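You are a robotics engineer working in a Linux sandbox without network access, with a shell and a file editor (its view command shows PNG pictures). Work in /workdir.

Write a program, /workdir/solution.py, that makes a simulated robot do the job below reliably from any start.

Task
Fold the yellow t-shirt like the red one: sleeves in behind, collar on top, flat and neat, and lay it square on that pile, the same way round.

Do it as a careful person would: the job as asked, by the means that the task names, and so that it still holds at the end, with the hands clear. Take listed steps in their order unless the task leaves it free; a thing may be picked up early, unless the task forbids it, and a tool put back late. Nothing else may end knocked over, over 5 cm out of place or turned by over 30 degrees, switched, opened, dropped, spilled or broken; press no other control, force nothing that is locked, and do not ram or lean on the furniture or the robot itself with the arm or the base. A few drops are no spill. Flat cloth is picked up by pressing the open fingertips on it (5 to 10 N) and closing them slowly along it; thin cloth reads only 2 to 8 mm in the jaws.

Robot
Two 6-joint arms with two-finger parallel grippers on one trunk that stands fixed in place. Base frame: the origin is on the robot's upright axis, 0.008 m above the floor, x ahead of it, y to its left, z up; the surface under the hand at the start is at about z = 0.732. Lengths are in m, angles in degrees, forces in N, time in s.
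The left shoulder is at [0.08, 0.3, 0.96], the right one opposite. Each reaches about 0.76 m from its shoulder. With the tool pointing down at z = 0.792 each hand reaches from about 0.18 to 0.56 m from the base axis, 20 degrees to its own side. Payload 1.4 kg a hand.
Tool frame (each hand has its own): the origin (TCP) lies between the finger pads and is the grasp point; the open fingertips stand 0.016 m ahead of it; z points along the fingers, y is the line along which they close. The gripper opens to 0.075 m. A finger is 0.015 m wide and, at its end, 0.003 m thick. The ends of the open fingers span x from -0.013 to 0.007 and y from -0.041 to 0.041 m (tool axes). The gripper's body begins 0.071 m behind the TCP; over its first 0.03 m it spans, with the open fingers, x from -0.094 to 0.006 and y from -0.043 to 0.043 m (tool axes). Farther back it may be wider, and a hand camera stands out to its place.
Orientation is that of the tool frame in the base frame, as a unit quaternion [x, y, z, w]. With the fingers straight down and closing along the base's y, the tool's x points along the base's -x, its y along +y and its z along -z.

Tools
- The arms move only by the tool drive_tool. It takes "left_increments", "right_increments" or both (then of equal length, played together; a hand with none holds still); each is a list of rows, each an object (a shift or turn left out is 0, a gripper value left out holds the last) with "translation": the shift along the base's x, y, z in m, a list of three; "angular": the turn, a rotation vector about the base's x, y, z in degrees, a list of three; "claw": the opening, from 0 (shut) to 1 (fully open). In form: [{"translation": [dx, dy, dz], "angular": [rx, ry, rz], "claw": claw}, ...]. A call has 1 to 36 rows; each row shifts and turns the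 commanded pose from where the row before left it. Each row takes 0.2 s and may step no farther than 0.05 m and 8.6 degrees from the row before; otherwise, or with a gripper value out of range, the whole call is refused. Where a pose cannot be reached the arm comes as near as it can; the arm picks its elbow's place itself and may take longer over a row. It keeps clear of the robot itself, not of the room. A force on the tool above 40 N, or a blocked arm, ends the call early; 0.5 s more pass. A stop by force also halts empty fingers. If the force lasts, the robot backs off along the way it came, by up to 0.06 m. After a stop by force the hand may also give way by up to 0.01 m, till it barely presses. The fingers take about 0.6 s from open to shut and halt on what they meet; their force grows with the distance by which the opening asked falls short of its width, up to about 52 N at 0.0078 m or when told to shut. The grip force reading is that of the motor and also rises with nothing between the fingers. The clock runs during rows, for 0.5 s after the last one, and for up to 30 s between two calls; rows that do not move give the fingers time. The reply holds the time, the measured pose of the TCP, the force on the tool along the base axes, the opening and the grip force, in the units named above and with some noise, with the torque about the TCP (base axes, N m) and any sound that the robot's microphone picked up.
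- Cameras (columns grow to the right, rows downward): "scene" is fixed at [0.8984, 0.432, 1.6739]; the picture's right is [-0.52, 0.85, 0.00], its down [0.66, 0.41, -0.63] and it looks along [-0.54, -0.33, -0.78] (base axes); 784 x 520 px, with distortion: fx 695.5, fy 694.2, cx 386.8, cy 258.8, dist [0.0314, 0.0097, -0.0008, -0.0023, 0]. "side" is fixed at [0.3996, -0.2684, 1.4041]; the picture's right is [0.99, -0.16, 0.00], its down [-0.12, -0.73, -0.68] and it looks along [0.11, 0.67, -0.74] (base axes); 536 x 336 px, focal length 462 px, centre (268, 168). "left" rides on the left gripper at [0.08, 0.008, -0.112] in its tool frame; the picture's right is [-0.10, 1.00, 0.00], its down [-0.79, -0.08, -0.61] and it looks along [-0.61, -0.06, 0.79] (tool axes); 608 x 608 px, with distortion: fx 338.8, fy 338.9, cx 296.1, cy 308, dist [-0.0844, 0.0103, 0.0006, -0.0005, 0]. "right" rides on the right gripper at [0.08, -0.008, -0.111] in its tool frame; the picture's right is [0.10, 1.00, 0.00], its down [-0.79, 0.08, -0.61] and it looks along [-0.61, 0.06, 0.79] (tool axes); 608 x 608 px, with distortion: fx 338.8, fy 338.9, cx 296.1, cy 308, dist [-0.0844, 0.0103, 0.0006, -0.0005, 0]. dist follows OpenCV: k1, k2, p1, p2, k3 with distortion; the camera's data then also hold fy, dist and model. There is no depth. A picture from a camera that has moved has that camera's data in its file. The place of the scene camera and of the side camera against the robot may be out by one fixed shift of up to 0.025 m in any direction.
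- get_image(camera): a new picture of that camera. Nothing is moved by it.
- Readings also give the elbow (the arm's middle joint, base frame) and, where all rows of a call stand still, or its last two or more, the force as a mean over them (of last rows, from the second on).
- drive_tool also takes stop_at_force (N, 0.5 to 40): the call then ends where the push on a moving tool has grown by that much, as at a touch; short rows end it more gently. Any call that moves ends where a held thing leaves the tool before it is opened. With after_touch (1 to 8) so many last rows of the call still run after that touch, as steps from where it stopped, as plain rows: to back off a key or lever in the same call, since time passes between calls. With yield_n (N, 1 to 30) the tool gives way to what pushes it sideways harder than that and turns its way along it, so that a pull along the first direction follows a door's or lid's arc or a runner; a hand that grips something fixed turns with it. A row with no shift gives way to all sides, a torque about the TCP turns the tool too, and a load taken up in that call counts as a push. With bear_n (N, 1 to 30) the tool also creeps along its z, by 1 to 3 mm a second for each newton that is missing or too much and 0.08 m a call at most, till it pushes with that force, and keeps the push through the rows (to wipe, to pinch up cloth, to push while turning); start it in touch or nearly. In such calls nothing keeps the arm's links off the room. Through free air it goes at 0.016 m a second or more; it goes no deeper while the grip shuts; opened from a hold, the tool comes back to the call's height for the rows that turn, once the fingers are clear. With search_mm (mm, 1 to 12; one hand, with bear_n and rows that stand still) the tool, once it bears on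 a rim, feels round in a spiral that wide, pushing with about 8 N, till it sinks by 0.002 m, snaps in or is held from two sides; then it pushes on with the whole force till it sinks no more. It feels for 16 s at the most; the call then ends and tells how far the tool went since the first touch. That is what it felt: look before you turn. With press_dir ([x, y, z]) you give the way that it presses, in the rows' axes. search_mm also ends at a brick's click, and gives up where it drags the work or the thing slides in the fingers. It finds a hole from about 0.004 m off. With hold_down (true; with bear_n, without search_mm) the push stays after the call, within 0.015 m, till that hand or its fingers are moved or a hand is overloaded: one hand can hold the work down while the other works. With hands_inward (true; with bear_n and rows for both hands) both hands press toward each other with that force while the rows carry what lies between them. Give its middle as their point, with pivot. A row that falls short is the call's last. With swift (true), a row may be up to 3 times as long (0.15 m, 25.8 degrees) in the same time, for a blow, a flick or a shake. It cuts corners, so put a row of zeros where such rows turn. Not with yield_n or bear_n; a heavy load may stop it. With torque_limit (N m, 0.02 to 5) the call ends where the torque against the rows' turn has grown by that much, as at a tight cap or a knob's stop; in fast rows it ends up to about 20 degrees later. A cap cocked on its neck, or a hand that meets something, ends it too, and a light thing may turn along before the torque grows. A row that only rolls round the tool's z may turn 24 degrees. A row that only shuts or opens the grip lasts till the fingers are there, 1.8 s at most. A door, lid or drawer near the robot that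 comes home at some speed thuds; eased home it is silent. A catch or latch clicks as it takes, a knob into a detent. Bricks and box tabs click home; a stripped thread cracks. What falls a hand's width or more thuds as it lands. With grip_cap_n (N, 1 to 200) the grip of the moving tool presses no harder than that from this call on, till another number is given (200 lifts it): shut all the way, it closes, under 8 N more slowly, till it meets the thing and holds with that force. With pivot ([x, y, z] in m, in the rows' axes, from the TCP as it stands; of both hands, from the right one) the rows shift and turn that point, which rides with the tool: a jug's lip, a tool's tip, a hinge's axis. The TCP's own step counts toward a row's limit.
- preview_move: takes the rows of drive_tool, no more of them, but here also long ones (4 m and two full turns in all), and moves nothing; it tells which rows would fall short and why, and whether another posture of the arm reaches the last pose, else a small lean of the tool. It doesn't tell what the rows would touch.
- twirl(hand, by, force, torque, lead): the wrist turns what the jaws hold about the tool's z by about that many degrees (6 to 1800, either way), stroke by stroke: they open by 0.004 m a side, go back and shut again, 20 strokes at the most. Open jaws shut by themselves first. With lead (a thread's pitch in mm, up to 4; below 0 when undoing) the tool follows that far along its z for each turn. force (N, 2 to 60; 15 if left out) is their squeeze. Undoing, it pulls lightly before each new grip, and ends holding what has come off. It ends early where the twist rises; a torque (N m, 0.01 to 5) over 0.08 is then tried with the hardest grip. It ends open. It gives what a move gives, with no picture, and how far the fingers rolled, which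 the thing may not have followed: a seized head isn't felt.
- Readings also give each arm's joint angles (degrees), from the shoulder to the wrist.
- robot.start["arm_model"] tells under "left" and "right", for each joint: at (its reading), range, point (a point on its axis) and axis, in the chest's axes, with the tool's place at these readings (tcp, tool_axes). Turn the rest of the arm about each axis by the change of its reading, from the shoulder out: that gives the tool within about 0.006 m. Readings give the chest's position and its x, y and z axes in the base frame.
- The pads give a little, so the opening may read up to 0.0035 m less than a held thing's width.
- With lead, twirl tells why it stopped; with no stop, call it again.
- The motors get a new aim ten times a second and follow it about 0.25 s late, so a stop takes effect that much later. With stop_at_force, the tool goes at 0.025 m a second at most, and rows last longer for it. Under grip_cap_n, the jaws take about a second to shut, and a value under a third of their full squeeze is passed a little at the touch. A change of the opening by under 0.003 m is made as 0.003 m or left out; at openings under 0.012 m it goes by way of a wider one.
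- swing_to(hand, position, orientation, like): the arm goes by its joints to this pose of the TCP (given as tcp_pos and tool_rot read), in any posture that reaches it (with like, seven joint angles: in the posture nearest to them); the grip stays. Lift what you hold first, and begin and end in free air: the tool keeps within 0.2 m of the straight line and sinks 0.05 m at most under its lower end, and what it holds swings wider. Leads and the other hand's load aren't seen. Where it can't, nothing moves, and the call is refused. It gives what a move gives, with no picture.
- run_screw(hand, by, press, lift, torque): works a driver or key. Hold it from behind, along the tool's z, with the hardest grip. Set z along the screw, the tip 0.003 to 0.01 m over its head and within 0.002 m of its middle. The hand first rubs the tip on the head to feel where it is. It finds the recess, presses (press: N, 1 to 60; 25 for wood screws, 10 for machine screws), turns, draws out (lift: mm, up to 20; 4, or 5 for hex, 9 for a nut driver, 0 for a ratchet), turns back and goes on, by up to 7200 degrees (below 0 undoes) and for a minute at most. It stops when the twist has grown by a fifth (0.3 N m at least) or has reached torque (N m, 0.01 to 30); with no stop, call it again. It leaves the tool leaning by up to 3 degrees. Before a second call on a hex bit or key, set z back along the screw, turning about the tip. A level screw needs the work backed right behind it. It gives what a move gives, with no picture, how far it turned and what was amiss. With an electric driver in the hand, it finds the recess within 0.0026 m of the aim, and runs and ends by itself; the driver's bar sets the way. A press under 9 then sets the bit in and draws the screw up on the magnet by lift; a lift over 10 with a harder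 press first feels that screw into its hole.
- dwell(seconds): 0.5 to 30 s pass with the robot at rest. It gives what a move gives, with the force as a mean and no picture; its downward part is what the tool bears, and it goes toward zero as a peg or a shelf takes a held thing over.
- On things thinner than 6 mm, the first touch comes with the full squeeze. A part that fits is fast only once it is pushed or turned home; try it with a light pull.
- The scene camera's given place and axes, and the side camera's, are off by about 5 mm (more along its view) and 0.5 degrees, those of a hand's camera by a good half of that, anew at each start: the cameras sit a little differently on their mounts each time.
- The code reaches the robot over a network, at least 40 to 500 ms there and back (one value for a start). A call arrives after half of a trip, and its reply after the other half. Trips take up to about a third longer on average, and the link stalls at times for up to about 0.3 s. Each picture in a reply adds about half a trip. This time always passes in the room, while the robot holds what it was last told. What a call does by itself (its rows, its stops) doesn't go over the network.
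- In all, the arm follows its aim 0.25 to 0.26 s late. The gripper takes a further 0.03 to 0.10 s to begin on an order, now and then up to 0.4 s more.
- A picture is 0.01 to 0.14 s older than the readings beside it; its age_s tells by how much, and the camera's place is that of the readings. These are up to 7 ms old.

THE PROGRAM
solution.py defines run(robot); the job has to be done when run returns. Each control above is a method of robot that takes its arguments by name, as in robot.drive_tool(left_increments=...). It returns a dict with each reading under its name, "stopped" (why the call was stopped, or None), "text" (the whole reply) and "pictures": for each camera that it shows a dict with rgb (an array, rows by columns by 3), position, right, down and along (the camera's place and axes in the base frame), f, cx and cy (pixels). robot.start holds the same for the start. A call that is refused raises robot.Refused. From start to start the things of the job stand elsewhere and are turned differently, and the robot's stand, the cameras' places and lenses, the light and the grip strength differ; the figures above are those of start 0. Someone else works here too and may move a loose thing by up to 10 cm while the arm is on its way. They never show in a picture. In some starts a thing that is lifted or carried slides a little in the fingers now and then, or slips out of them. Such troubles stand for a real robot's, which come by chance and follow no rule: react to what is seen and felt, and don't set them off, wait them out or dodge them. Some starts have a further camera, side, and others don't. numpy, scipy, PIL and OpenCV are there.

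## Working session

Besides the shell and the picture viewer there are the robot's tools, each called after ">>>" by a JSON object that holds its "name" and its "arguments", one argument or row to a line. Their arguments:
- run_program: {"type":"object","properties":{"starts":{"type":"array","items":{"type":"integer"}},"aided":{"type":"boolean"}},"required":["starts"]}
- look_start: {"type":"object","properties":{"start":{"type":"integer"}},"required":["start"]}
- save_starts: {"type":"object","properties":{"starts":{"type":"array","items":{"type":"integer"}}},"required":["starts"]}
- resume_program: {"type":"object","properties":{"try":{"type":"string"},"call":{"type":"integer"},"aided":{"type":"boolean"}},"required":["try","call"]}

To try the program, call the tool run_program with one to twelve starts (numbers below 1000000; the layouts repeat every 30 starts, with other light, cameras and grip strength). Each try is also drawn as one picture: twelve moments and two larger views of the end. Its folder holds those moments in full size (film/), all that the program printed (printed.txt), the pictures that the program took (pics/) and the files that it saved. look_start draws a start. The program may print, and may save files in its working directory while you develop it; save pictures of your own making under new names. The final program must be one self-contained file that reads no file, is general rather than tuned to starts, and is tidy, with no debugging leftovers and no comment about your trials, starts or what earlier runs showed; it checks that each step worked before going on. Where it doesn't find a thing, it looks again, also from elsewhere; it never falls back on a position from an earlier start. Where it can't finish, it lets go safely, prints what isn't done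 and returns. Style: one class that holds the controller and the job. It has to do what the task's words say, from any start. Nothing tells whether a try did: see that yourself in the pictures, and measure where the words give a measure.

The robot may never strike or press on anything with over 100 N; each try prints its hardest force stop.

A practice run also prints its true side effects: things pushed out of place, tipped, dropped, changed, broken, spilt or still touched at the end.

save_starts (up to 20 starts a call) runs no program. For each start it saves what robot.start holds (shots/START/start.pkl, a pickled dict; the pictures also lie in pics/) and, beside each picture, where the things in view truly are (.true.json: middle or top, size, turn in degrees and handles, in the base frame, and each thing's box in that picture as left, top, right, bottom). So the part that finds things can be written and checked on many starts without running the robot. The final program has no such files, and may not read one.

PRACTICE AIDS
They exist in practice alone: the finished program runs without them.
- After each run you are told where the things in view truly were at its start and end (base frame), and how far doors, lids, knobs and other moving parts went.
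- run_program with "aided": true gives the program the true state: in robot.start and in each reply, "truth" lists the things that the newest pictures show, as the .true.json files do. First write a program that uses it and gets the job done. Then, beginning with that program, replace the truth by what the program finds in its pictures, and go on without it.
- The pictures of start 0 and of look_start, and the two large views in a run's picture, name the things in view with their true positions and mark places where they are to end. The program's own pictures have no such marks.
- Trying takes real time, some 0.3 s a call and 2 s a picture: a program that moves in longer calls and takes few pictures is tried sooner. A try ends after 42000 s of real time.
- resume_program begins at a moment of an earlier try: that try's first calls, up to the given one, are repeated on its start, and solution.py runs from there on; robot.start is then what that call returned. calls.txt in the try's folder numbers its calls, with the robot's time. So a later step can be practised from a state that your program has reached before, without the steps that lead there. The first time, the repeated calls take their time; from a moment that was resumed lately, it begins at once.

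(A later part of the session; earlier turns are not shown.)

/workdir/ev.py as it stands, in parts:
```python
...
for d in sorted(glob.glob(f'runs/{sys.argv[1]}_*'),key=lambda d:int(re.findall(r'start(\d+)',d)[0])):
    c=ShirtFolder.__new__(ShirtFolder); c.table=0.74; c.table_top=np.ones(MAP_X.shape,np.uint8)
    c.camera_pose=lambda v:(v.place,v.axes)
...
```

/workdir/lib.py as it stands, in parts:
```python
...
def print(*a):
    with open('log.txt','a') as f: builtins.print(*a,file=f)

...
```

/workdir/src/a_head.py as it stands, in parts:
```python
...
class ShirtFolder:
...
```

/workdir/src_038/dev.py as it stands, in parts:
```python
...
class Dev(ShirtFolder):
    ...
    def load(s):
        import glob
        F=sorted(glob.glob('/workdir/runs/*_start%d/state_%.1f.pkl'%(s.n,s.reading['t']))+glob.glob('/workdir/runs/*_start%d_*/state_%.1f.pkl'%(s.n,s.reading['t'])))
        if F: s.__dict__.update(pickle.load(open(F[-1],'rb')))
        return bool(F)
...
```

```bash
cd /workdir && cat src/b_3job.py; cat src/dev.py; cat exp.py; cat mk.sh; cat final.py
```

```text
    # ------------------------------------------------------------ folding the sides

    def turn_in(self, side, edge, home, bite, spare, ahead, height, drop, press):
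        """Turns the edge at (u, v), whose place in the open shirt is home, onto the back; v counts outward."""
        line = self.pile.size[1] / 2 - FOLD_INSET
        u, v = np.clip(home, edge - 0.04, edge + 0.04) - [0, bite]
        end = spot(self.shirt, u + ahead, side * (2 * line - v + spare), drop)
        start, inward = spot(self.shirt, edge[0], side * edge[1]), -side * self.shirt.axes[1]
        grips = [self.plan_grip(hand, start, bearing(inward), bite, end + 0.02 * inward) for hand in SIDE]
        grip = min(filter(None, grips), key=lambda it: it.cost - 6 * SIDE[it.hand] * side, default=None)
        self.note("plan", grip and (grip.hand, grip.first.round(), grip.last.round()), edge, home)
        if grip is None:
            return False
        known = self.outline()
        if self.pinch([grip], press):
            path = self.arc(grip, self.arms[grip.hand].goal.tip, end, height * (v - line))
            self.move({grip.hand: path}, step=0.03, patience=6)
            self.let_go([grip.hand], inward)
        self.track(known[:, side * known[1] < line - 0.03])
        return True

    def fold_side(self, side):
        """Turns one side in, first by the hem's corner and then by the cuff, till nothing of it stands out."""
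        hem_tries = cuff_tries = 0
        while True:
            u, v = points = self.outline() * [[1], [side]]
            out = u[v > self.pile.size[1] / 2 + 0.032]
            if not len(out):
                self.top("sleeve")
                self.note("SIDE", [int(1000 * np.max(v[np.abs(u - at) < 0.02], initial=0)) for at in np.linspace(0.02, self.cut.length - 0.04, 5)])
                return
            if out.min() < 0.05 or out.max() < self.cut.length / 2:
                corner = points[:, np.argmax(v - (u if out.min() < 0.05 else 0))]
                reached = hem_tries < 4 and any(self.turn_in(
                    side, corner + [up, 0], (up, self.cut.half), bite=0.025 + 0.004 * hem_tries, spare=0.01,
                    ahead=-0.006, height=0.9, drop=0.012, press=2.5 + 0.5 * hem_tries)
                    for up in (0.022, 0.035, 0.05, 0.07, 0.1))
                hem_tries += 1
            else:
                corner = points[:, np.argmax(v + 0.3 * u)]
                reached = cuff_tries < 4 and any(self.turn_in(
                    side, corner + along, self.cut.cuff[1] + along, bite=0.022 + 0.004 * cuff_tries, spare=0.022,
                    ahead=-0.008, height=0.7, drop=0.02, press=2.5 + 0.5 * cuff_tries)
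                    for along in np.outer((0, 0.4, 0.8), self.cut.cuff[0] - self.cut.cuff[1]))
                cuff_tries += 1
            if not reached:
                raise RuntimeError("a side of the shirt can't be turned in")

    # -------------------------------------------------------------- folding in half

    def draw_away(self, far):
        """Slides the strip away from the robot with the fingertips on its neck."""
        start, end = (spot(self.shirt, self.cut.length - 0.035 + u, 0) for u in (0, far))
        hand = "left" if end[1] > 0 else "right"
        axes = self.reach(hand, end + 0.03 * UP, attitude(bearing(end - self.arms[hand].point[0]), 10), 0).axes
        low = (0.009 * abs(axes[2, 0]) + 0.002) * UP
        self.step_aside(OTHER[hand])
        if (self.travel({hand: self.reach(hand, start + 0.07 * UP, axes, 0.06)})
                and self.unmoved(hand, "yellow", self.cloth, start + 0.004 * UP, 0.1)):
            self.move({hand: [pose(start + low + 0.01 * UP, axes, 0.06, rows=3),
                              pose(start + low, axes, 0.06, 4, rows=3), pose(end + low, axes, 0.06, 4, rows=10)]})
            self.move({hand: [self.reach(hand, self.arms[hand].goal.tip + 0.07 * UP, axes, 0.06, rows=4)]}, patience=4)
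        self.track(self.outline())
        self.note("DRAW", round(far, 3), self.shirt.origin[0].round(3))

    def hem_corners(self):
        """Where each hand is to take the strip's hem."""
        u, v = self.outline()
        across = {hand: side * ((side * v[u < u.min() + 0.04]).max() - 0.024) for hand, side in SIDE.items()}
        return {hand: spot(self.shirt, u[np.abs(v - at) < 0.01].min(), at) for hand, at in across.items()}

    def take_hem(self):
        """Pinches both corners of the hem, once they lie clear of the robot's trunk; returns the grips."""
        misses = 0
        for _ in range(7):
            corners = self.hem_corners()
            lacking = HEM_CLEAR + 0.004 * misses - min(corner[0] for corner in corners.values())
            if lacking > 0:
                self.draw_away(lacking + 0.028)
                continue
            pitch = 25 + max(0, 220 * (0.135 - np.linalg.norm(corners["left"] - corners["right"])))
            grips = [next(filter(None, (self.plan_grip(
                hand, corner, self.shirt.yaw - SIDE[hand] * slant, HEM_BITE + 0.003 * min(misses, 3),
                corner + (0.52 - corner[0]) * self.shirt.axes[0] + 0.03 * UP, SIDE[hand] * (slant + 10),
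                np.arange(pitch, 56, 5), -90 * SIDE[hand]) for slant in (10, 20, 0, 30, -10))), None)
                for hand, corner in corners.items()]
            self.note("plan", [grip and (grip.first.round(), grip.last.round()) for grip in grips])
            if all(grips) and self.pinch(grips, 2.5 + 0.3 * misses):
                self.seen("hem", "left", "right")
                return grips
            misses += 1
            self.track(self.outline())
        raise RuntimeError("the hem can't be picked up")

    def sight_collar(self):
        """(u, v) of the middle of the collar's end as the hands see it while they hold the hem over it, or None."""
        self.rest()
        views = [self.picture(hand) for hand in SIDE]
        u, v = local(self.shirt, self.places(np.argwhere(self.patch(views, "yellow", 0.005))))
        end = np.max(u[np.abs(v) < 0.08], initial=0)
        shoulders = v[(u > end - 0.035) & (np.abs(v) < 0.13)]
        if len(shoulders) and abs(np.ptp(shoulders) - self.pile.size[1]) < 0.05:
            return end, (shoulders.max() + shoulders.min()) / 2
        return None

    def fold_in_half(self):
        """Lifts the hem, which draws the collar within reach, and lays it on the shoulders; returns the place."""
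        for _ in range(3):
            grips = self.take_hem()
            ahead = self.shirt.axes[0]
            draw = np.clip(spot(self.shirt, self.cut.length, 0)[0] - 0.54, 0, 0.2)
            back = np.clip(min(grip.inner[0] for grip in grips) - HEM_CLEAR - 0.005, 0, draw)
            rise = np.interp(draw - back, [0, 0.025, 0.07, 0.105], [0.085, 0.125, 0.18, 0.22])
            half = np.linalg.norm(grips[0].inner - grips[1].inner) / 2 + HEM_STRETCH

            def path(grip, collar_u, collar_v):
                start = grip.inner - back * ahead
                end = spot(self.shirt, collar_u - HEM_SHORT - HEM_BITE, collar_v + HEM_SHIFT + SIDE[grip.hand] * half)
                lift = [self.reach(grip.hand, start + z * UP, attitude(*grip.first), 0) for z in (0.04, rise)]
                return lift + self.arc(grip, start + rise * UP, end + 0.03 * UP, 0.13)

            over = self.move({grip.hand: path(grip, self.cut.length - draw, 0)[:7] for grip in grips}, 0.025, 8)
            if over and all(map(self.holding, SIDE)):
                collar = self.sight_collar() or self.sight_collar() or (self.cut.length - draw, 0)
                self.note("MID", round(collar[0] - self.cut.length + draw, 3), round(collar[1], 3))
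                self.move({grip.hand: path(grip, *collar)[7:] for grip in grips}, 0.02, 8)
                self.seen("laid", "left", "right", "scene")
                self.let_go(SIDE, ahead)
                self.travel({hand: pose([0.4, 0.25 * side, self.table + 0.2], attitude(-45 * side, 15), OPEN)
                             for hand, side in SIDE.items()})
                return spot(self.shirt, collar[0] - self.cut.length / 4, collar[1], PACKET_RIM)
            self.move({grip.hand: [self.reach(grip.hand, grip.inner + z * UP, attitude(*grip.first), 0)
                                   for z in (0.08, 0.015)] for grip in grips}, 0.025, 8)
            self.let_go(SIDE, -0.4 * ahead)
            known = self.outline()
            self.track(known[:, known[0] > self.cut.length / 2])
            self.draw_away(max(0, self.outline()[0].min()) + 0.02)
        raise RuntimeError("the hem keeps slipping from the fingers")

    # ----------------------------------------------------------------- onto the pile

    def least_dip(self, tip, yaw, skew, lean, dips):
        """The flattest of dips at which the right hand can slide to tip and back out; infinite if none."""
        out = 0.06 * heading(yaw - lean * (90 + skew)) + 0.02 * UP
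        return next((dip for dip in dips if all(self.comfortable("right", at, flipped(yaw, skew, dip, lean))
                                                for at in (tip, tip + out))), np.inf)

    def plan_scoop(self, packet):
        """Where the right hand takes the packet's side, and at which skew, so that it can also lay it down."""
        u, v = local(packet, self.rim(self.cloth))
        sides = v[np.abs(u - GRIP_AHEAD) < 0.04]
        out = -sides.min() - GRIP_DEPTH
        hold = spot(packet, GRIP_AHEAD, -out, 0.01)
        # The packet falls back a little as it is swung round to the left.
        landing = spot(self.pile, *LANDING + [GRIP_AHEAD + 0.00013 * wrap(self.pile.yaw - packet.yaw), out, 0])
        plans = [Record(skew=skew, out=out, hang=sides.max() + out, landing=landing,
                        dip=self.least_dip(hold, packet.yaw, skew, 1, range(28, 60, 4)),
                        last_dip=self.least_dip(landing, self.pile.yaw, skew, -1, range(20, 80, 4)))
                 for skew in range(-15, 66, 5)]
        plan = min(plans, key=lambda it: 0.35 * abs(it.skew - 20) + it.dip + 0.6 * it.last_dip)
        if plan.dip + plan.last_dip == np.inf:
            raise RuntimeError("the folded shirt or the pile is out of reach")
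        self.note("CARRY", plan.skew, plan.dip, plan.last_dip)
        return plan

    def scoop(self, place):
        """Slides a finger under the packet's right side and shuts on all its layers; returns it and the plan."""
        glide = 0.0025
        for attempt in range(5):
            self.find_pile()
            packet = self.measure_packet(place, self.shirt.yaw)
            self.top("packet", packet, 0.015, half=(0.16, 0.15))
            self.note("PACKET", (1000 * packet.size).astype(int), round(packet.yaw - self.shirt.yaw, 1))
            if np.abs(packet.size - self.pile.size).max() > 0.08:
                raise RuntimeError("the shirt hasn't folded to the size of the pile")
            place = spot(packet, 0, 0, PACKET_RIM)
            plan = self.plan_scoop(packet)
            # Pushed along the table at a skew, the fingertip jams: it goes in square and swivels under the cloth.
            inward, aslant = packet.axes[1], heading(packet.yaw + 90 - plan.skew)
            square, skewed = (flipped(packet.yaw, skew, plan.dip, 1) for skew in (0, plan.skew))
            hold = spot(packet, GRIP_AHEAD, -plan.out, glide)
            under = hold - 0.03 * aslant + 0.02 * inward
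            beside = under - (GRIP_DEPTH + 0.016 + (under - hold) @ inward) * inward
            above = self.jaw(beside + 0.07 * UP, square, GAPE)
            if not (self.travel({"right": above})
                    and self.unmoved("right", "yellow", self.cloth, beside + 0.01 * UP, 0.12)):
                continue
            shut = self.move({"right": [
                self.jaw(beside + 0.01 * UP, square, GAPE), self.jaw(beside, square, GAPE, 1),
                self.jaw(under, square, GAPE, 1, rows=6),
                self.jaw(hold - 0.01 * aslant + 0.002 * UP, skewed, GAPE, rows=1),
                self.jaw(hold + 0.005 * UP, skewed, 0, rows=5), self.jaw(hold + 0.012 * UP, skewed, 0)]}, patience=2)
            self.seen("held", "right")
            self.note("HELD", self.reading["right_grip_width"], self.reading["right_finger_force"])
            if not shut or not self.holding("right", 0.005 - 0.0005 * attempt):
                glide += -0.001 if shut else 0.004
            elif attempt > 1 or self.unmoved("left", "red", self.pile.mask, spot(self.pile, 0, 0, 0.03), 0.16, 0.13):
                return packet, plan
            self.move({"right": [self.jaw(at + 0.005 * UP, axes, GAPE) for at, axes in
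                                 [(hold, skewed), (under, square)] * shut + [(beside, square)]] + [above]}, patience=6)
        raise RuntimeError("the folded shirt can't be picked up whole")

    def across_pile(self, plan, waypoints, rows=2):
        """Poses of the right hand for waypoints of the packet's way across the pile."""
        pile, path = self.pile, []
        for far, high, lean, share in waypoints:
            # The folded end lags behind. A twist about the hem brings it level, while the hem stays on the pile.
            twist = share * (32 - 0.35 * plan.skew)
            right = far * (plan.out + pile.size[1] / 2) + 0.06 * np.sin(np.radians(twist))
            axes = flipped(pile.yaw + twist, plan.skew, plan.last_dip, lean)
            goal = self.reach("right", plan.landing + high * plan.hang * UP - right * pile.axes[1], axes, 0,
                              -high * SHIRT_WEIGHT, rows)
            swung_ahead = -goal.axes @ axes.T @ UP @ pile.axes[0]
            goal.tip -= high * (0.014 + 0.08 * swung_ahead) * pile.axes[0]
            path.append(goal)
        return path

    def carry(self, path):
        """Takes the packet through waypoints; True if it is still held."""
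        done = self.move({"right": path}, step=0.047, patience=8)
        held = self.holding("right", 0.002)
        if held and not done:
            raise RuntimeError("the arm was stopped on its way to the pile")
        return held

    def draw_to_pile(self, place):
        """Drags the packet up to the pile by its side, while the left hand's camera watches; returns the plan."""
        post = np.array([0.34, 0.28, 1.06])
        for _ in range(3):
            self.travel({"left": self.reach("left", post, attitude(bearing(self.pile.origin - post), 30), OPEN)})
            packet, plan = self.scoop(place)
            lift = [self.reach("right", spot(packet, GRIP_AHEAD, left - plan.out, z),
                               flipped(packet.yaw, plan.skew, plan.dip, lean), 0)
                    for left, z, lean in ((0.005, 0.05, 0.75), (0, 0.095, 0.5))]
            if self.carry(lift + self.across_pile(plan, APPROACH)):
                return plan
            self.survey()
            place = self.rim(self.cloth).mean(0) + PACKET_RIM * UP
        raise RuntimeError("the folded shirt keeps slipping from the fingers")

    def lay_on_pile(self, plan):
        """Turns the packet over like a page, which brings the collar on top.

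        Its lower edge keeps to the pile throughout, for the side fold would drop open if it hung free.
        """
        if not (self.carry(self.across_pile(plan, TURN_OVER)) and self.carry(self.across_pile(plan, LAY_DOWN, 4))):
            raise RuntimeError("the folded shirt slipped from the fingers over the pile")
        axes = self.arms["right"].goal.axes
        out = (GRIP_DEPTH + 0.03) / np.cos(np.radians(plan.skew)) * heading(self.pile.yaw + 90 + plan.skew)
        self.move({"right": [self.jaw(plan.landing + by, axes, 0.04, rows=4) for by in (0, out, out + 0.05 * UP)]},
                  patience=8)

    def finish_off(self):
        """Pats the shirt flat and makes sure that it lies square on the pile."""
        top = spot(self.pile, 0, 0, PILE_TOP + PACKET_RIM)
        self.pat(self.measure_packet(top, self.pile.yaw))
        packet = self.measure_packet(top, self.pile.yaw)
        self.note("DONE")
        points, size = local(self.pile, self.rim(self.cloth)), self.pile.size + PILE_FRINGE
        edges = np.array([points.max(1), -points.min(1)]) - size / 2
        if np.abs(packet.size - size).max() > 0.025:
            raise RuntimeError("the shirt on the pile hasn't the size of the others")
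        if np.abs(edges).max() > 0.025 or abs(packet.yaw - self.pile.yaw) > 10:
            raise RuntimeError("the shirt doesn't lie square on the pile")

    # --------------------------------------------------------------------- the job

    def do_job(self):
        try:
            views = self.calibrate()
            self.map_table(views)
            self.pile = self.measure_pile(views)
            self.find_pile()
            self.find_shirt()
            for side in (-1, 1):
                self.fold_side(side)
            place = self.fold_in_half()
            plan = self.draw_to_pile(place)
            self.lay_on_pile(plan)
            self.finish_off()
        except (RuntimeError, ValueError, self.robot.Refused) as trouble:
            print(f"Not done: the shirt doesn't lie neatly folded on the pile ({trouble}).")
        finally:
            self.withdraw()


def run(robot):
    ShirtFolder(robot).do_job()


import os, re, time, pickle, builtins
class Dev(ShirtFolder):
    def __init__(s,robot):
        s.t0=time.time(); s.truth={}; s.n=int(re.findall(r'start(\d+)',os.getcwd())[0]); s.k=0
        s.upd(robot.start); np.set_printoptions(suppress=True,precision=4,linewidth=200)
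        super().__init__(robot)
    def upd(s,r):
        for t in r.get('truth') or []: s.truth[t['name']]=t
    def note(s,*a):
        with open('log.txt','a') as f: builtins.print(*a,file=f)
    def move(s,paths,*a,**k):
        ok=super().move(paths,*a,**k); r=s.reading
        import sys
        s.note('%s t=%.1f real=%.0f'%(sys._getframe(1).f_code.co_name,r['t'],time.time()-s.t0),('DRIFT' if any(s.arms[h].adrift for h in paths) else '') if ok else 'FAIL '+str(r['stopped'])+str([v for k,v in r.items() if 'out of reach' in k]))
        for h in paths:
            p=s.true_pose(h);g=paths[h][-1]
            s.note('   ',h[0],(p.tip-s.table*UP).round(4),'err',((p.tip-g.tip)*1000).round(1),np.degrees(turn_between(g.axes,p.axes)).round(1),'F',r[h+'_force'],'w',r[h+'_grip_width'],r[h+'_finger_force'],'q',np.degrees(s.joints(h)).round().astype(int))
        return ok
    def picture(s,h):
        real=s.robot
        class Tap:
            def get_image(_,**k):
                r=real.get_image(**k); s.upd(r); return r
        s.robot=Tap()
        try: return super().picture(h)
        finally: s.robot=real
    def patch(s,views,colour,h):
        if colour=='yellow': s.views=views
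        return super().patch(views,colour,h)
    def snap(s,tag,*cams,top=0.005):
        s.k+=1
        for c in cams:
            if c.startswith('top'):
                v=s.picture(c[3:]); X,Y=np.meshgrid(np.arange(0.8,0.1,-.001),np.arange(0.5,-0.7,-.001),indexing='ij')
                a,b=s.project(v,np.stack([X,Y,X*0+s.table+top],-1)); im=cv2.remap(v.rgb,a.astype('f'),b.astype('f'),cv2.INTER_CUBIC)
            elif c in SIDE: im=s.picture(c).rgb
            else:
                try: r=s.robot.get_image(camera=c)
                except s.robot.Refused: continue
                s.upd(r); im=r['pictures'][c]['rgb']
            cv2.imwrite(f'{tag}_{c}.jpg',im[...,::-1])
        y=s.truth.get('yellow t-shirt')
        if y: s.note('SNAP',tag,y['own_corners'],y['neck'],'top %.3f'%(y['top_z']-s.table),y['lies_open'])
    def true_shirt(s):
        y=s.truth['yellow t-shirt']; c=np.array(y['own_corners']); o=(c[0]+c[1])/2; ang=bearing(np.array(y['neck'])-o); o[2]=s.table
        return (lambda u,v,z=0:o+u*heading(ang)+v*heading(ang+90)+z*UP),ang
    def corner(s,i):
        c=np.array(s.truth['yellow t-shirt']['own_corners'][i]); c[2]=s.table; return c
    def seen(s,tag,*cams):
        if tag in s.show: s.snap('%02d%s'%(s.k,tag),*cams)
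    show=()
    def top(s,tag,F=None,z=0.008,views=None,half=(0.24,0.2)):
        s.k+=1
        if F is None: F=frame(s.places(np.argwhere(s.cloth)).mean(0),s.shirt.yaw)
        U,V=np.meshgrid(np.arange(half[0],-half[0],-.001),np.arange(half[1],-half[1],-.001),indexing='ij');P=F.origin+U[...,None]*F.axes[0]+V[...,None]*F.axes[1];P[...,2]=s.table+z
        o=[cv2.remap(v.rgb,*[a.astype('f') for a in s.project(v,P)],cv2.INTER_CUBIC) for v in views or s.views]
        if tag in('end','packet'): [cv2.rectangle(i,(60,60),(240,260),(255,0,255),1) for i in o]
        cv2.imwrite('T%02d%s.jpg'%(s.k,tag),max(o,key=lambda i:(i[30:-30,70:-70].max(2)>70).sum())[...,::-1])
        y=s.truth.get('yellow t-shirt')
        if y: s.note('TOP',tag,'top %.3f'%(y['top_z']-s.table),y['lies_open'],local(s.shirt,np.array(y['own_corners']+[y['neck']])).T.round(3).tolist())
    def save(s,tag):
        keep={k:v for k,v in s.__dict__.items() if k not in('robot','o','show','t0','reading')}
        pickle.dump(keep,open('state_%.1f.pkl'%s.reading['t'],'wb')); s.note('SAVED',tag,s.reading['t'])
    def load(s):
        import glob
        F=sorted(glob.glob('/workdir/runs/*_start%d/state_%.1f.pkl'%(s.n,s.reading['t']))+glob.glob('/workdir/runs/*_start%d_*/state_%.1f.pkl'%(s.n,s.reading['t'])))
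        if F: s.__dict__.update(pickle.load(open(F[-1],'rb')))
        return bool(F)
    def measure_packet(s,point,yaw):
        k=super().measure_packet(point,yaw)
        if point[2]-s.table>0.04:
            r=s.truth.get('folded red t-shirt')
            P=frame([*r['centre'][:2],s.table],r['yaw']+90) if r else s.pile
            s.top('end',P,0.056,half=(0.16,0.15)); u,v=local(P,s.rim(s.cloth)); mm=lambda a:(1000*np.array(a)).round().astype(int)
            s.note('END',mm(local(P,k.origin)),'%.0f'%(k.yaw-P.yaw),mm(k.size),mm([u.min(),u.max(),v.min(),v.max()])); s.gap(); s.save('end')
        elif s.truth: s.note('NECK',(1000*local(k,np.array(s.truth['yellow t-shirt']['neck']))).astype(int))
        return k
    def gap(s):
        y=s.truth.get('yellow t-shirt')
        if y: c=np.array(y['own_corners']); s.note('GAP',int(1000*np.linalg.norm(c[0]-c[1])),int(1000*np.linalg.norm(c[2]-c[3])))
    def scoop(s,*a):
        r=super().scoop(*a); s.gap(); return r
    def fold_in_half(s):
        s.save('strip'); s.place=super().fold_in_half(); s.save('half'); return s.place
def run(robot):
    c=Dev(robot); c.show=SHOW
    globals().update({**BASE,**V.get(c.n,{}),**V.get(int(re.findall(r'runs/(\d+)',os.getcwd())[0]),{})})
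    if c.load(): resumed(c)
    else: c.do_job()
SHOW=("laid","hem")
BASE={}
V={816:{'HEM_STRETCH':0},846:{'HEM_STRETCH':0},936:{'HEM_STRETCH':0.006}}
def resumed(c):
    c.lay_on_pile(c.draw_to_pile(c.place)); c.finish_off(); c.withdraw()
cd /workdir; cat src/a_head.py $(ls src/b_*.py 2>/dev/null) src/dev.py exp.py > solution.py; python3 -c "import solution"; date
import glob,re,ast
s=''.join(open(f).read() for f in ['src/a_head.py']+sorted(glob.glob('src/b_*.py')))
s=re.sub(r'(?m)^\s*self\.(note|seen|top)\(.*\n','',s)
s=re.sub(r'([^\n])\n(    # -----)',r'\1\n\n\2',s).rstrip()+'\n'
open('solution.py','w').write(s)
t=ast.parse(s)
loads={n.id for n in ast.walk(t) if isinstance(n,ast.Name) and isinstance(n.ctx,ast.Load)}
attrs={n.attr for n in ast.walk(t) if isinstance(n,ast.Attribute) and isinstance(n.ctx,ast.Load)}
for n in t.body:
    names=[a.asname or a.name for a in n.names] if isinstance(n,(ast.Import,ast.ImportFrom)) else [x.id for x in ast.walk(n) if isinstance(x,ast.Name) and isinstance(x.ctx,ast.Store)] if isinstance(n,ast.Assign) else [getattr(n,'name','run')]
    for x in names:
        if x not in loads and x!='run': print('unused global',x)
for f in ast.walk(t):
    if isinstance(f,ast.FunctionDef):
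        if f.name not in loads|attrs|{'run','__init__'}: print('unused function',f.name)
        st={x.id for x in ast.walk(f) if isinstance(x,ast.Name) and isinstance(x.ctx,ast.Store)}|{a.arg for a in f.args.args}
        ld={x.id for x in ast.walk(f) if isinstance(x,ast.Name) and isinstance(x.ctx,ast.Load)}
        if st-ld-{'_'}: print('unused local',f.name,st-ld-{'_'})
    if isinstance(f,ast.Call) and getattr(f.func,'id','')=='Record':
        for k in f.keywords:
            if k.arg not in attrs: print('unused field',k.arg)
defs={f.name for f in ast.walk(t) if isinstance(f,ast.FunctionDef)}|{n.attr for n in ast.walk(t) if isinstance(n,ast.Attribute) and isinstance(n.ctx,ast.Store)}
print('undefined',{n.attr for n in ast.walk(t) if isinstance(n,ast.Attribute) and getattr(n.value,'id','')=='self'}-defs)
for i,l in enumerate(s.split('\n'),1):
    if len(l)>120 or l!=l.rstrip(): print(i,len(l),l)
print(s.count('\n'),'lines')
```

```bash
cd /workdir && cp -r src src_041 && python3 - <<'E'
import re
s=open('ev.py').read()
s=s.replace("    c=ShirtFolder.__new__","    if \"can't\" in open(d+'/printed.txt').read(): print(d,open(d+'/printed.txt').read()); continue\n    c=ShirtFolder.__new__")
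open('ev.py','w').write(s)
E
python3 ev.py 041; ls runs/041_start25 runs/041_start25/film; cat runs/041_start25/calls.txt | tail -50
```

```text
20 off [ 0 -8] yaw 0 size [203 182] edges [ 2  2  9 -7] worst size/edge [4 9] 
21 off [-1  1] yaw 1 size [194 178] edges [-3 -3 -1  1] worst size/edge [5 3] 
22 off [ 3 -9] yaw 7 size [197 176] edges [-2  5  9 -7] worst size/edge [4 9] 
23 off [ 1 -6] yaw 3 size [199 181] edges [-3  3  9 -2] worst size/edge [1 9] 
24 off [-4 -3] yaw 4 size [199 175] edges [ 6 -1  3 -1] worst size/edge [5 6] 
runs/041_start25 Not done: the shirt doesn't lie neatly folded on the pile (a side of the shirt can't be turned in).

26 off [ 4 -9] yaw 5 size [197 191] edges [ 0  6 18 -1] worst size/edge [11 18] 
27 off [2 5] yaw 5 size [197 190] edges [ 3  6 -7 11] worst size/edge [10 11] 
28 off [ 1 -3] yaw 6 size [199 168] edges [ 1  5  0 -3] worst size/edge [12  5] 
29 off [3 6] yaw 5 size [200 182] edges [-7  7  1  6] worst size/edge [2 7] 
runs/041_start25:
calls.txt
film
film.png
pics
printed.txt
solution.py

runs/041_start25/film:
00_0s.png
01_17s.png
02_37s.png
03_49s.png
04_68s.png
05_86s.png
06_104s.png
07_125s.png
08_154s.png
09_173s.png
10_205s.png
11_233s.png
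114 161.8 s get_image
115 161.9 s get_image
116 163.5 s drive_tool
117 166.4 s drive_tool
118 167.6 s drive_tool
119 167.7 s get_image
120 171.5 s drive_tool
121 172.8 s drive_tool
122 174.1 s drive_tool
123 177.1 s drive_tool
124 178.2 s dwell
125 178.2 s get_image
126 178.3 s get_image
127 179.9 s drive_tool
128 182.9 s drive_tool
129 184.1 s drive_tool
130 184.2 s get_image
131 188.0 s drive_tool
132 189.3 s drive_tool
133 190.5 s drive_tool
134 193.5 s drive_tool
135 194.6 s dwell
136 194.6 s get_image
137 194.7 s get_image
138 196.3 s drive_tool
139 199.4 s drive_tool
140 200.5 s drive_tool
141 200.6 s get_image
142 204.6 s drive_tool
143 205.9 s drive_tool
144 207.4 s drive_tool
145 210.5 s drive_tool
146 211.5 s dwell
147 211.6 s get_image
148 211.7 s get_image
149 213.2 s drive_tool
150 216.3 s drive_tool
151 217.6 s drive_tool
152 217.7 s get_image
153 221.5 s drive_tool
154 223.0 s drive_tool
155 224.2 s drive_tool
156 227.1 s drive_tool
157 228.2 s dwell
158 228.2 s get_image
159 228.3 s get_image
160 229.3 s drive_tool
161 230.0 s drive_tool
162 231.4 s drive_tool
163 232.8 s drive_tool
```

View /workdir/pics/m.png

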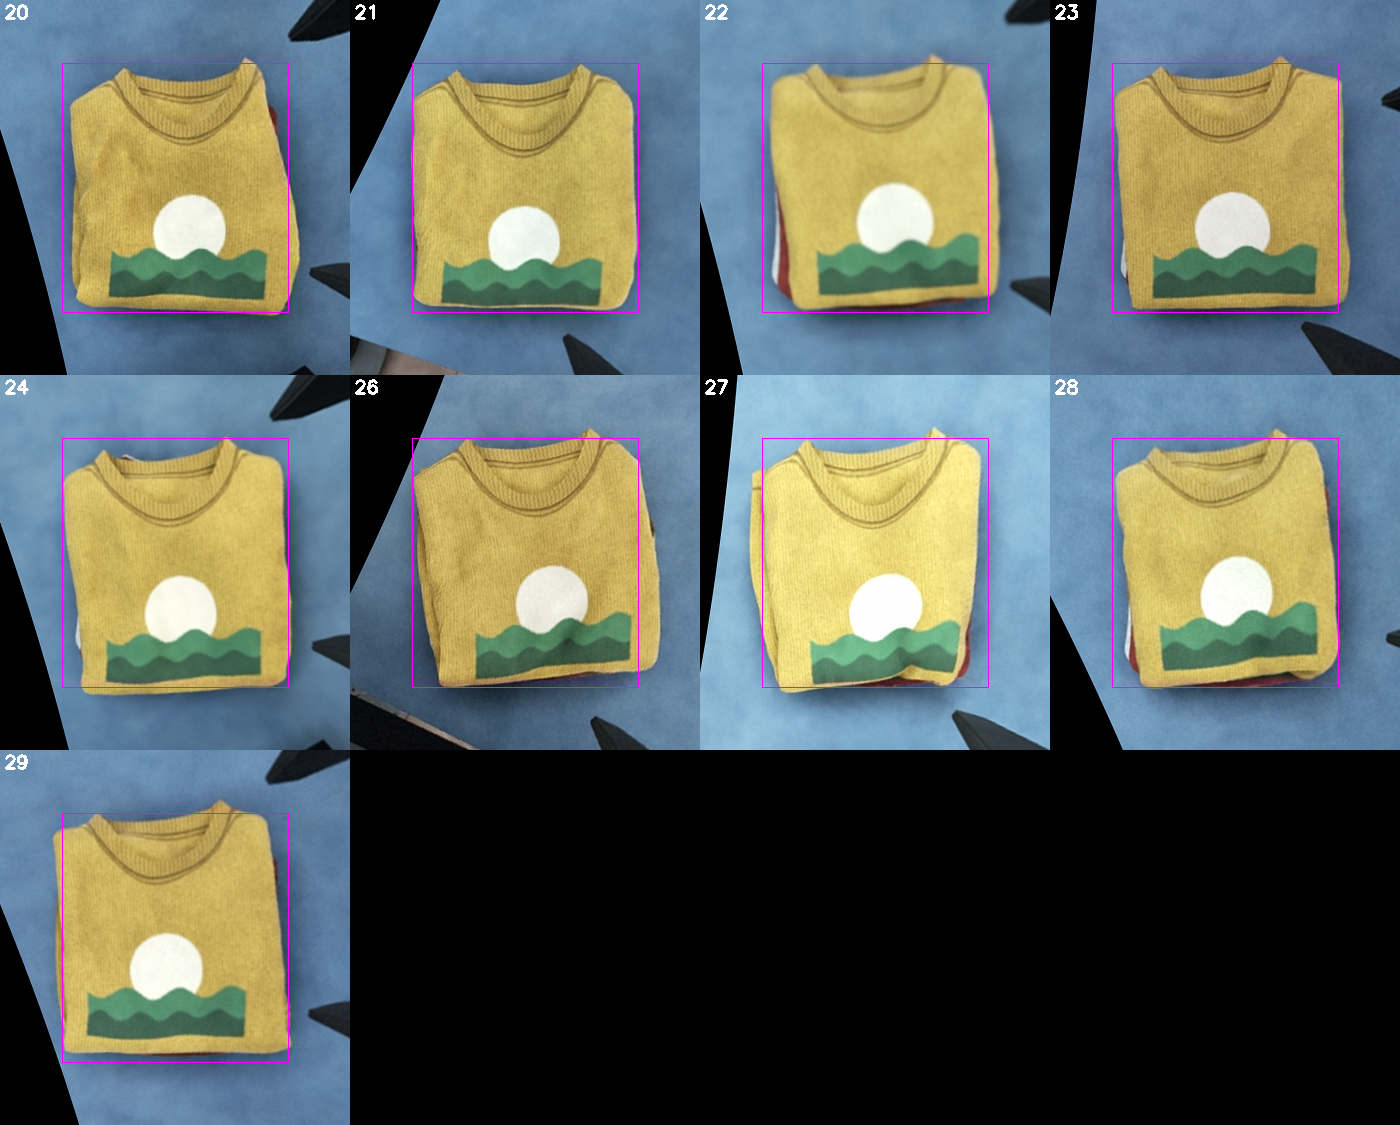

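>>> {"name": "look_start", "arguments": {
  "start": 25
}}

```text
t: 0.0
left_tcp_pos: [0.3055, 0.1366, 1.0096]
left_tool_rot: [0.001, 1.0, 0.002, 0.003]
left_force: [0.8, -0.6, 0.4]
left_wrist_torque: [0.02, 0.01, -0.03]
left_grip_width: 0.0749
left_finger_force: 0.1
left_joint angles: [29.6, 13.6, 0.0, 82.5, 83.7, 90.3, 29.5]
left_elbow: [0.131, 0.259, 1.2169]
right_tcp_pos: [0.3007, -0.1437, 1.0062]
right_tool_rot: [0.0, 1.0, 0.003, 0.0]
right_force: [-0.3, -0.3, 0.4]
right_wrist_torque: [0.02, 0.01, -0.01]
right_grip_width: 0.0749
right_finger_force: 0.1
right_joint angles: [28.6, 11.7, 0.0, 85.7, 82.4, 89.6, 28.6]
right_elbow: [0.1242, -0.2649, 1.2189]
chest position: [0.0001, 0.0, 0.96]
chest axes: [[1.0, 0.0003, 0.0], [-0.0003, 1.0, 0.0], [0.0, 0.0, 1.0]]
pictures: runs/042_start25/pics/000_scene.png, runs/042_start25/pics/000_right.png, runs/042_start25/pics/000_left.png, runs/042_start25/pics/000_side.png
```

View /workdir/runs/042_start25/pics/000_scene.png

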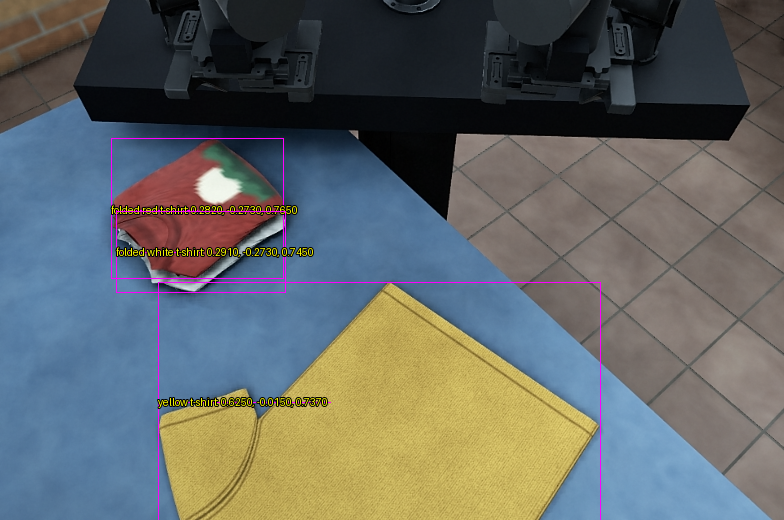

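View /workdir/runs/041_start25/film.png

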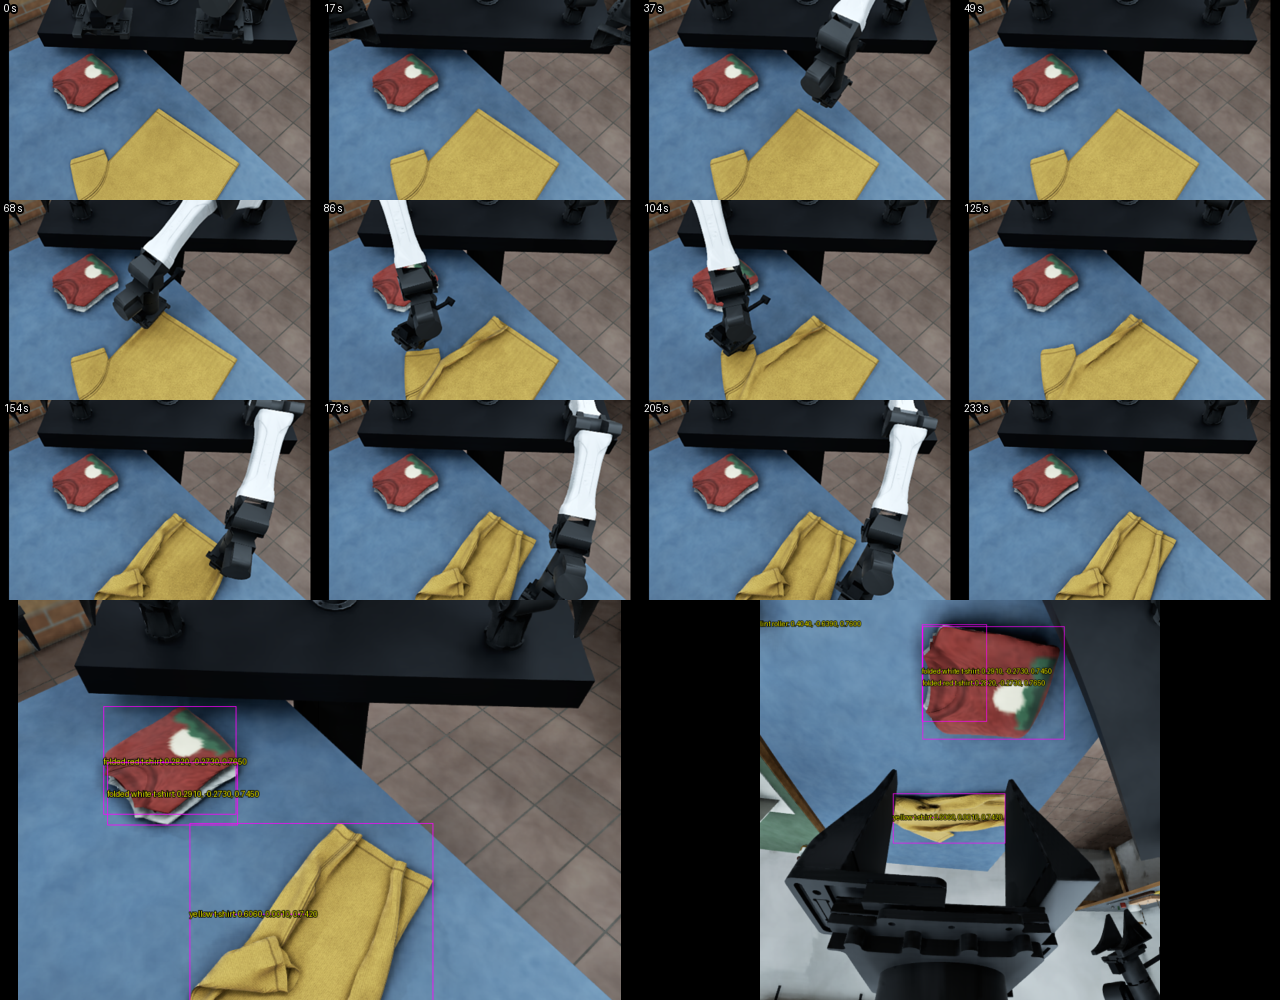

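```bash
cd /workdir && ls shots; cat tab.py; cat s.py; cat g.py; cat ed.py; cat calls.py
```

```text
0
1
10
11
12
13
14
15
16
17
18
19
2
3
4
5
6
7
8
9
import json,glob,pickle,numpy as np
for i in range(20):
    T={}
    for f in glob.glob(f'shots/{i}/pics/*.true.json'):
        for t in json.load(open(f))['things']: T[t['name']]=t
    s=pickle.load(open(f'shots/{i}/start.pkl','rb'))
    y=T['yellow t-shirt']; c=np.array(y['own_corners']); n=np.array(y['neck']); hem=(c[0]+c[1])/2
    ax=n-hem
    r=T.get('folded red t-shirt',{}); w=T.get('folded white t-shirt',{})
    print(i,'hem',hem.round(3),'ang %.1f'%np.degrees(np.arctan2(ax[1],ax[0])),'L %.3f W %.3f span %.3f'%(np.linalg.norm(ax),np.linalg.norm(c[0]-c[1]),np.linalg.norm(c[2]-c[3])),'red',r.get('centre'),r.get('size'),r.get('yaw'),'wh',w.get('centre'),w.get('yaw'),[k for k in T if 't-shirt' not in k or k not in('yellow t-shirt','folded red t-shirt','folded white t-shirt')],list(s['pictures']), s['left_tcp_pos'],s['right_tcp_pos'],s['chest position'])
import sys,glob,re
for d in sorted(glob.glob(f'runs/{sys.argv[1]}_*'),key=lambda d:int(re.findall(r'start(\d+)',d)[0])):
    t=open(d+'/log.txt').read()
    o=[d[14:],'top',*[x[2:].lstrip('0') for x in re.findall(r'TOP \w+ top ([\d.]+)',t)]]
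    for k in sys.argv[2:]:
        f=re.findall(r'(?m)^'+k+r' ([^\n]*)',t)
        if f: o+=[k[:3],'|'.join(f)]
    o+=[re.sub(r'real=\d+ |None|the arm would |\(1 is.*?\)','',x)[:90] for x in re.findall(r'\w+ t=\S+ real=\d+ (?:FAIL|DRIFT)[^\n]*|plan None',t)][:3]
    print(re.sub(' +',' ',' '.join(o)).replace(', ',' ').replace('[ ','['))
import sys,glob,re,cv2,numpy as np,os
# g.py prefix cols height pattern[:index] ... : grid over all runs of a prefix
pre,cols,h=sys.argv[1],int(sys.argv[2]),int(sys.argv[3]); ims=[]
pre,*only=pre.split(',')
for d in sorted(glob.glob(f'runs/{pre}_*'),key=lambda d:int(re.findall(r'start(\d+)',d)[0])):
    n=re.findall(r'start(\d+)',d)[0]
    if only and n not in only: continue
    for p in sys.argv[4:]:
        p,*i=p.split(':'); F=sorted(glob.glob(f'{d}/{p}'))
        if i: F=[F[int(i[0])]] if -len(F)<=int(i[0])<len(F) else [None]
        for f in F:
            m=cv2.imread(f) if f else np.zeros((480,400,3),np.uint8); m=cv2.resize(m,(int(m.shape[1]*h/m.shape[0]),h),interpolation=cv2.INTER_AREA); t=n+' '+os.path.basename(f or '')[:-4]
            cv2.putText(m,t,(4,14),0,0.45,(0,0,0),3);cv2.putText(m,t,(4,14),0,0.45,(255,255,255),1); ims.append(m)
rows=[np.hstack(ims[i:i+cols]) for i in range(0,len(ims),cols)];W=max(r.shape[1] for r in rows)
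cv2.imwrite('pics/m.png',np.vstack([np.pad(r,((0,0),(0,W-r.shape[1]),(0,0))) for r in rows]))
def edit(f,*pairs):
    s=open(f).read()
    for a,b in zip(pairs[::2],pairs[1::2]):
        assert s.count(a)==1,(s.count(a),a)
        s=s.replace(a,b)
    open(f,'w').write(s)
def method(f,name,new):
    import re
    s=open(f).read(); a=s.index('    def '+name+'('); m=re.search(r'\n(    def |    @|    # ---)',s[a+5:]); b=a+5+m.start()+1 if m else len(s)
    open(f,'w').write(s[:a]+(new.strip('\n')+'\n\n' if new else '')+s[b:])
import sys,glob,re
for d in sorted(glob.glob(f'runs/{sys.argv[1]}_*')):
    C=[l.split() for l in open(d+'/calls.txt') if l[0].isdigit()]
    print(d[5:],[(a,[c[0] for c in C if abs(float(c[1])-float(t))<0.051]) for a,t in re.findall(r'SAVED (\w+) (\S+)',open(d+'/log.txt').read())][:3])
```

>>> {"name": "save_starts", "arguments": {
  "starts": [20,21,22,23,24,25,26,27,28,29,55,85]
}}

```text
shots/20: start.pkl, pics/000_scene.true.json, pics/000_right.true.json, pics/000_left.true.json, pics/000_side.true.json
shots/21: start.pkl, pics/000_scene.true.json, pics/000_right.true.json, pics/000_left.true.json, pics/000_side.true.json
shots/22: start.pkl, pics/000_scene.true.json, pics/000_right.true.json, pics/000_left.true.json, pics/000_side.true.json
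shots/23: start.pkl, pics/000_scene.true.json, pics/000_right.true.json, pics/000_left.true.json, pics/000_side.true.json
shots/24: start.pkl, pics/000_scene.true.json, pics/000_right.true.json, pics/000_left.true.json, pics/000_side.true.json
shots/25: start.pkl, pics/000_scene.true.json, pics/000_right.true.json, pics/000_left.true.json, pics/000_side.true.json
shots/26: start.pkl, pics/000_scene.true.json, pics/000_right.true.json, pics/000_left.true.json, pics/000_side.true.json
shots/27: start.pkl, pics/000_scene.true.json, pics/000_right.true.json, pics/000_left.true.json, pics/000_side.true.json
shots/28: start.pkl, pics/000_scene.true.json, pics/000_right.true.json, pics/000_left.true.json, pics/000_side.true.json
shots/29: start.pkl, pics/000_scene.true.json, pics/000_right.true.json, pics/000_left.true.json, pics/000_side.true.json
shots/55: start.pkl, pics/000_scene.true.json, pics/000_right.true.json, pics/000_left.true.json, pics/000_side.true.json
shots/85: start.pkl, pics/000_scene.true.json, pics/000_right.true.json, pics/000_left.true.json, pics/000_side.true.json
```

```bash
cd /workdir && cat > tab2.py <<'E'
import json,glob,pickle,numpy as np
for i in list(range(30))+[55,85]:
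    T={}
    for f in glob.glob(f'shots/{i}/pics/*.true.json'):
        for t in json.load(open(f))['things']: T[t['name']]=t
    y=T['yellow t-shirt']; c=np.array(y['own_corners']); n=np.array(y['neck']); hem=(c[0]+c[1])/2
    ax=n-hem
    r=T.get('folded red t-shirt',{})
    d=[min(np.hypot(p[0]-.08,p[1]-s*.3) for s in(1,-1)) for p in c]
    print(i,'hem',hem[:2].round(3),'ang %.0f'%np.degrees(np.arctan2(ax[1],ax[0])),'cuffs',c[2,:2],c[3,:2],'d',np.round(d[2:],2),'red',r.get('centre',[0,0])[:2],round(r.get('yaw',0)+90))
E
python3 tab2.py; ls runs/041_start25/pics | tail -40 | tr '\n' ' '
```

```text
0 hem [0.273 0.174] ang -2 cuffs [0.587 0.393] [ 0.571 -0.067] d [0.52 0.54] red [0.531, -0.301] 26
1 hem [0.237 0.032] ang 3 cuffs [0.529 0.279] [ 0.556 -0.18 ] d [0.45 0.49] red [0.324, -0.447] -2
2 hem [0.244 0.066] ang 3 cuffs [0.535 0.315] [ 0.563 -0.145] d [0.46 0.51] red [0.545, -0.316] -26
3 hem [0.237 0.081] ang -11 cuffs [0.581 0.25 ] [ 0.495 -0.203] d [0.5  0.43] red [0.35, -0.381] 3
4 hem [0.22  0.008] ang 9 cuffs [0.487 0.282] [ 0.558 -0.173] d [0.41 0.49] red [0.391, -0.372] -24
5 hem [0.21  0.081] ang 11 cuffs [0.467 0.365] [ 0.554 -0.087] d [0.39 0.52] red [0.386, -0.381] 32
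6 hem [ 0.269 -0.048] ang -13 cuffs [0.619 0.109] [ 0.517 -0.34 ] d [0.57 0.44] red [0.344, -0.508] -32
7 hem [0.288 0.141] ang -14 cuffs [0.641 0.29 ] [ 0.529 -0.156] d [0.56 0.47] red [0.506, -0.295] 42
8 hem [ 0.238 -0.052] ang -19 cuffs [0.601 0.068] [ 0.454 -0.368] d [0.57 0.38] red [0.431, -0.512] 29
9 hem [0.21  0.126] ang -11 cuffs [0.554 0.293] [ 0.466 -0.159] d [0.47 0.41] red [0.404, -0.373] -1
10 hem [ 0.278 -0.01 ] ang -2 cuffs [0.592 0.211] [ 0.577 -0.249] d [0.52 0.5 ] red [0.503, -0.448] 34
11 hem [ 0.29  -0.077] ang -1 cuffs [0.601 0.146] [ 0.59  -0.314] d [0.54 0.51] red [0.366, -0.484] 30
12 hem [0.194 0.006] ang 3 cuffs [0.485 0.254] [ 0.513 -0.205] d [0.41 0.44] red [0.271, -0.335] -5
13 hem [0.203 0.085] ang 1 cuffs [0.505 0.321] [ 0.513 -0.139] d [0.43 0.46] red [0.492, -0.323] -26
14 hem [0.271 0.021] ang 6 cuffs [0.554 0.28 ] [ 0.599 -0.178] d [0.47 0.53] red [0.457, -0.337] 19
15 hem [ 0.308 -0.003] ang 6 cuffs [0.589 0.258] [ 0.637 -0.2  ] d [0.51 0.57] red [0.354, -0.411] -25
16 hem [0.25 0.01] ang -3 cuffs [0.569 0.222] [ 0.541 -0.238] d [0.5  0.47] red [0.462, -0.487] 34
17 hem [0.259 0.096] ang -9 cuffs [0.599 0.274] [ 0.523 -0.181] d [0.52 0.46] red [0.42, -0.315] 15
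18 hem [0.183 0.104] ang 5 cuffs [0.466 0.362] [ 0.509 -0.097] d [0.39 0.47] red [0.268, -0.369] 3
19 hem [ 0.264 -0.008] ang -4 cuffs [0.585 0.2  ] [ 0.553 -0.259] d [0.51 0.47] red [0.41, -0.453] 16
20 hem [0.251 0.   ] ang -3 cuffs [0.57  0.212] [ 0.543 -0.248] d [0.5  0.47] red [0.339, -0.415] -30
21 hem [0.33  0.032] ang 14 cuffs [0.571 0.329] [ 0.683 -0.117] d [0.49 0.63] red [0.444, -0.383] 21
22 hem [0.3   0.004] ang 9 cuffs [0.567 0.279] [ 0.639 -0.176] d [0.49 0.57] red [0.541, -0.352] -12
23 hem [ 0.33  -0.079] ang -1 cuffs [0.641 0.145] [ 0.631 -0.315] d [0.58 0.55] red [0.44, -0.476] -9
24 hem [0.174 0.004] ang 2 cuffs [0.472 0.244] [ 0.488 -0.216] d [0.4  0.42] red [0.347, -0.402] -31
25 hem [0.46  0.106] ang -36 cuffs [0.842 0.111] [ 0.571 -0.261] d [0.79 0.49] red [0.282, -0.273] -44
26 hem [0.206 0.08 ] ang 5 cuffs [0.49  0.337] [ 0.532 -0.121] d [0.41 0.49] red [0.315, -0.316] 26
27 hem [0.234 0.072] ang 15 cuffs [0.468 0.374] [ 0.589 -0.07 ] d [0.39 0.56] red [0.535, -0.27] 22
28 hem [0.312 0.148] ang -19 cuffs [0.676 0.266] [ 0.526 -0.169] d [0.6  0.46] red [0.546, -0.324] -20
29 hem [0.26 0.2 ] ang -4 cuffs [0.582 0.407] [ 0.548 -0.052] d [0.51 0.53] red [0.492, -0.239] -5
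55 hem [0.229 0.   ] ang 9 cuffs [0.496 0.275] [ 0.566 -0.18 ] d [0.42 0.5 ] red [0.371, -0.393] 1
85 hem [0.229 0.   ] ang 9 cuffs [0.496 0.275] [ 0.566 -0.18 ] d [0.42 0.5 ] red [0.371, -0.393] 1
112_left.json 112_left.png 113_right.json 113_right.png 117_right.json 117_right.png 125_left.json 125_left.png 126_right.json 126_right.png 130_left.json 130_left.png 137_left.json 137_left.png 138_right.json 138_right.png 143_left.json 143_left.png 150_left.json 150_left.png 151_right.json 151_right.png 156_left.json 156_left.png 163_left.json 163_left.png 164_right.json 164_right.png 168_left.json 168_left.png 175_left.json 175_left.png 176_right.json 176_right.png 181_left.json 181_left.png 188_left.json 188_left.png 189_right.json 189_right.png 
```

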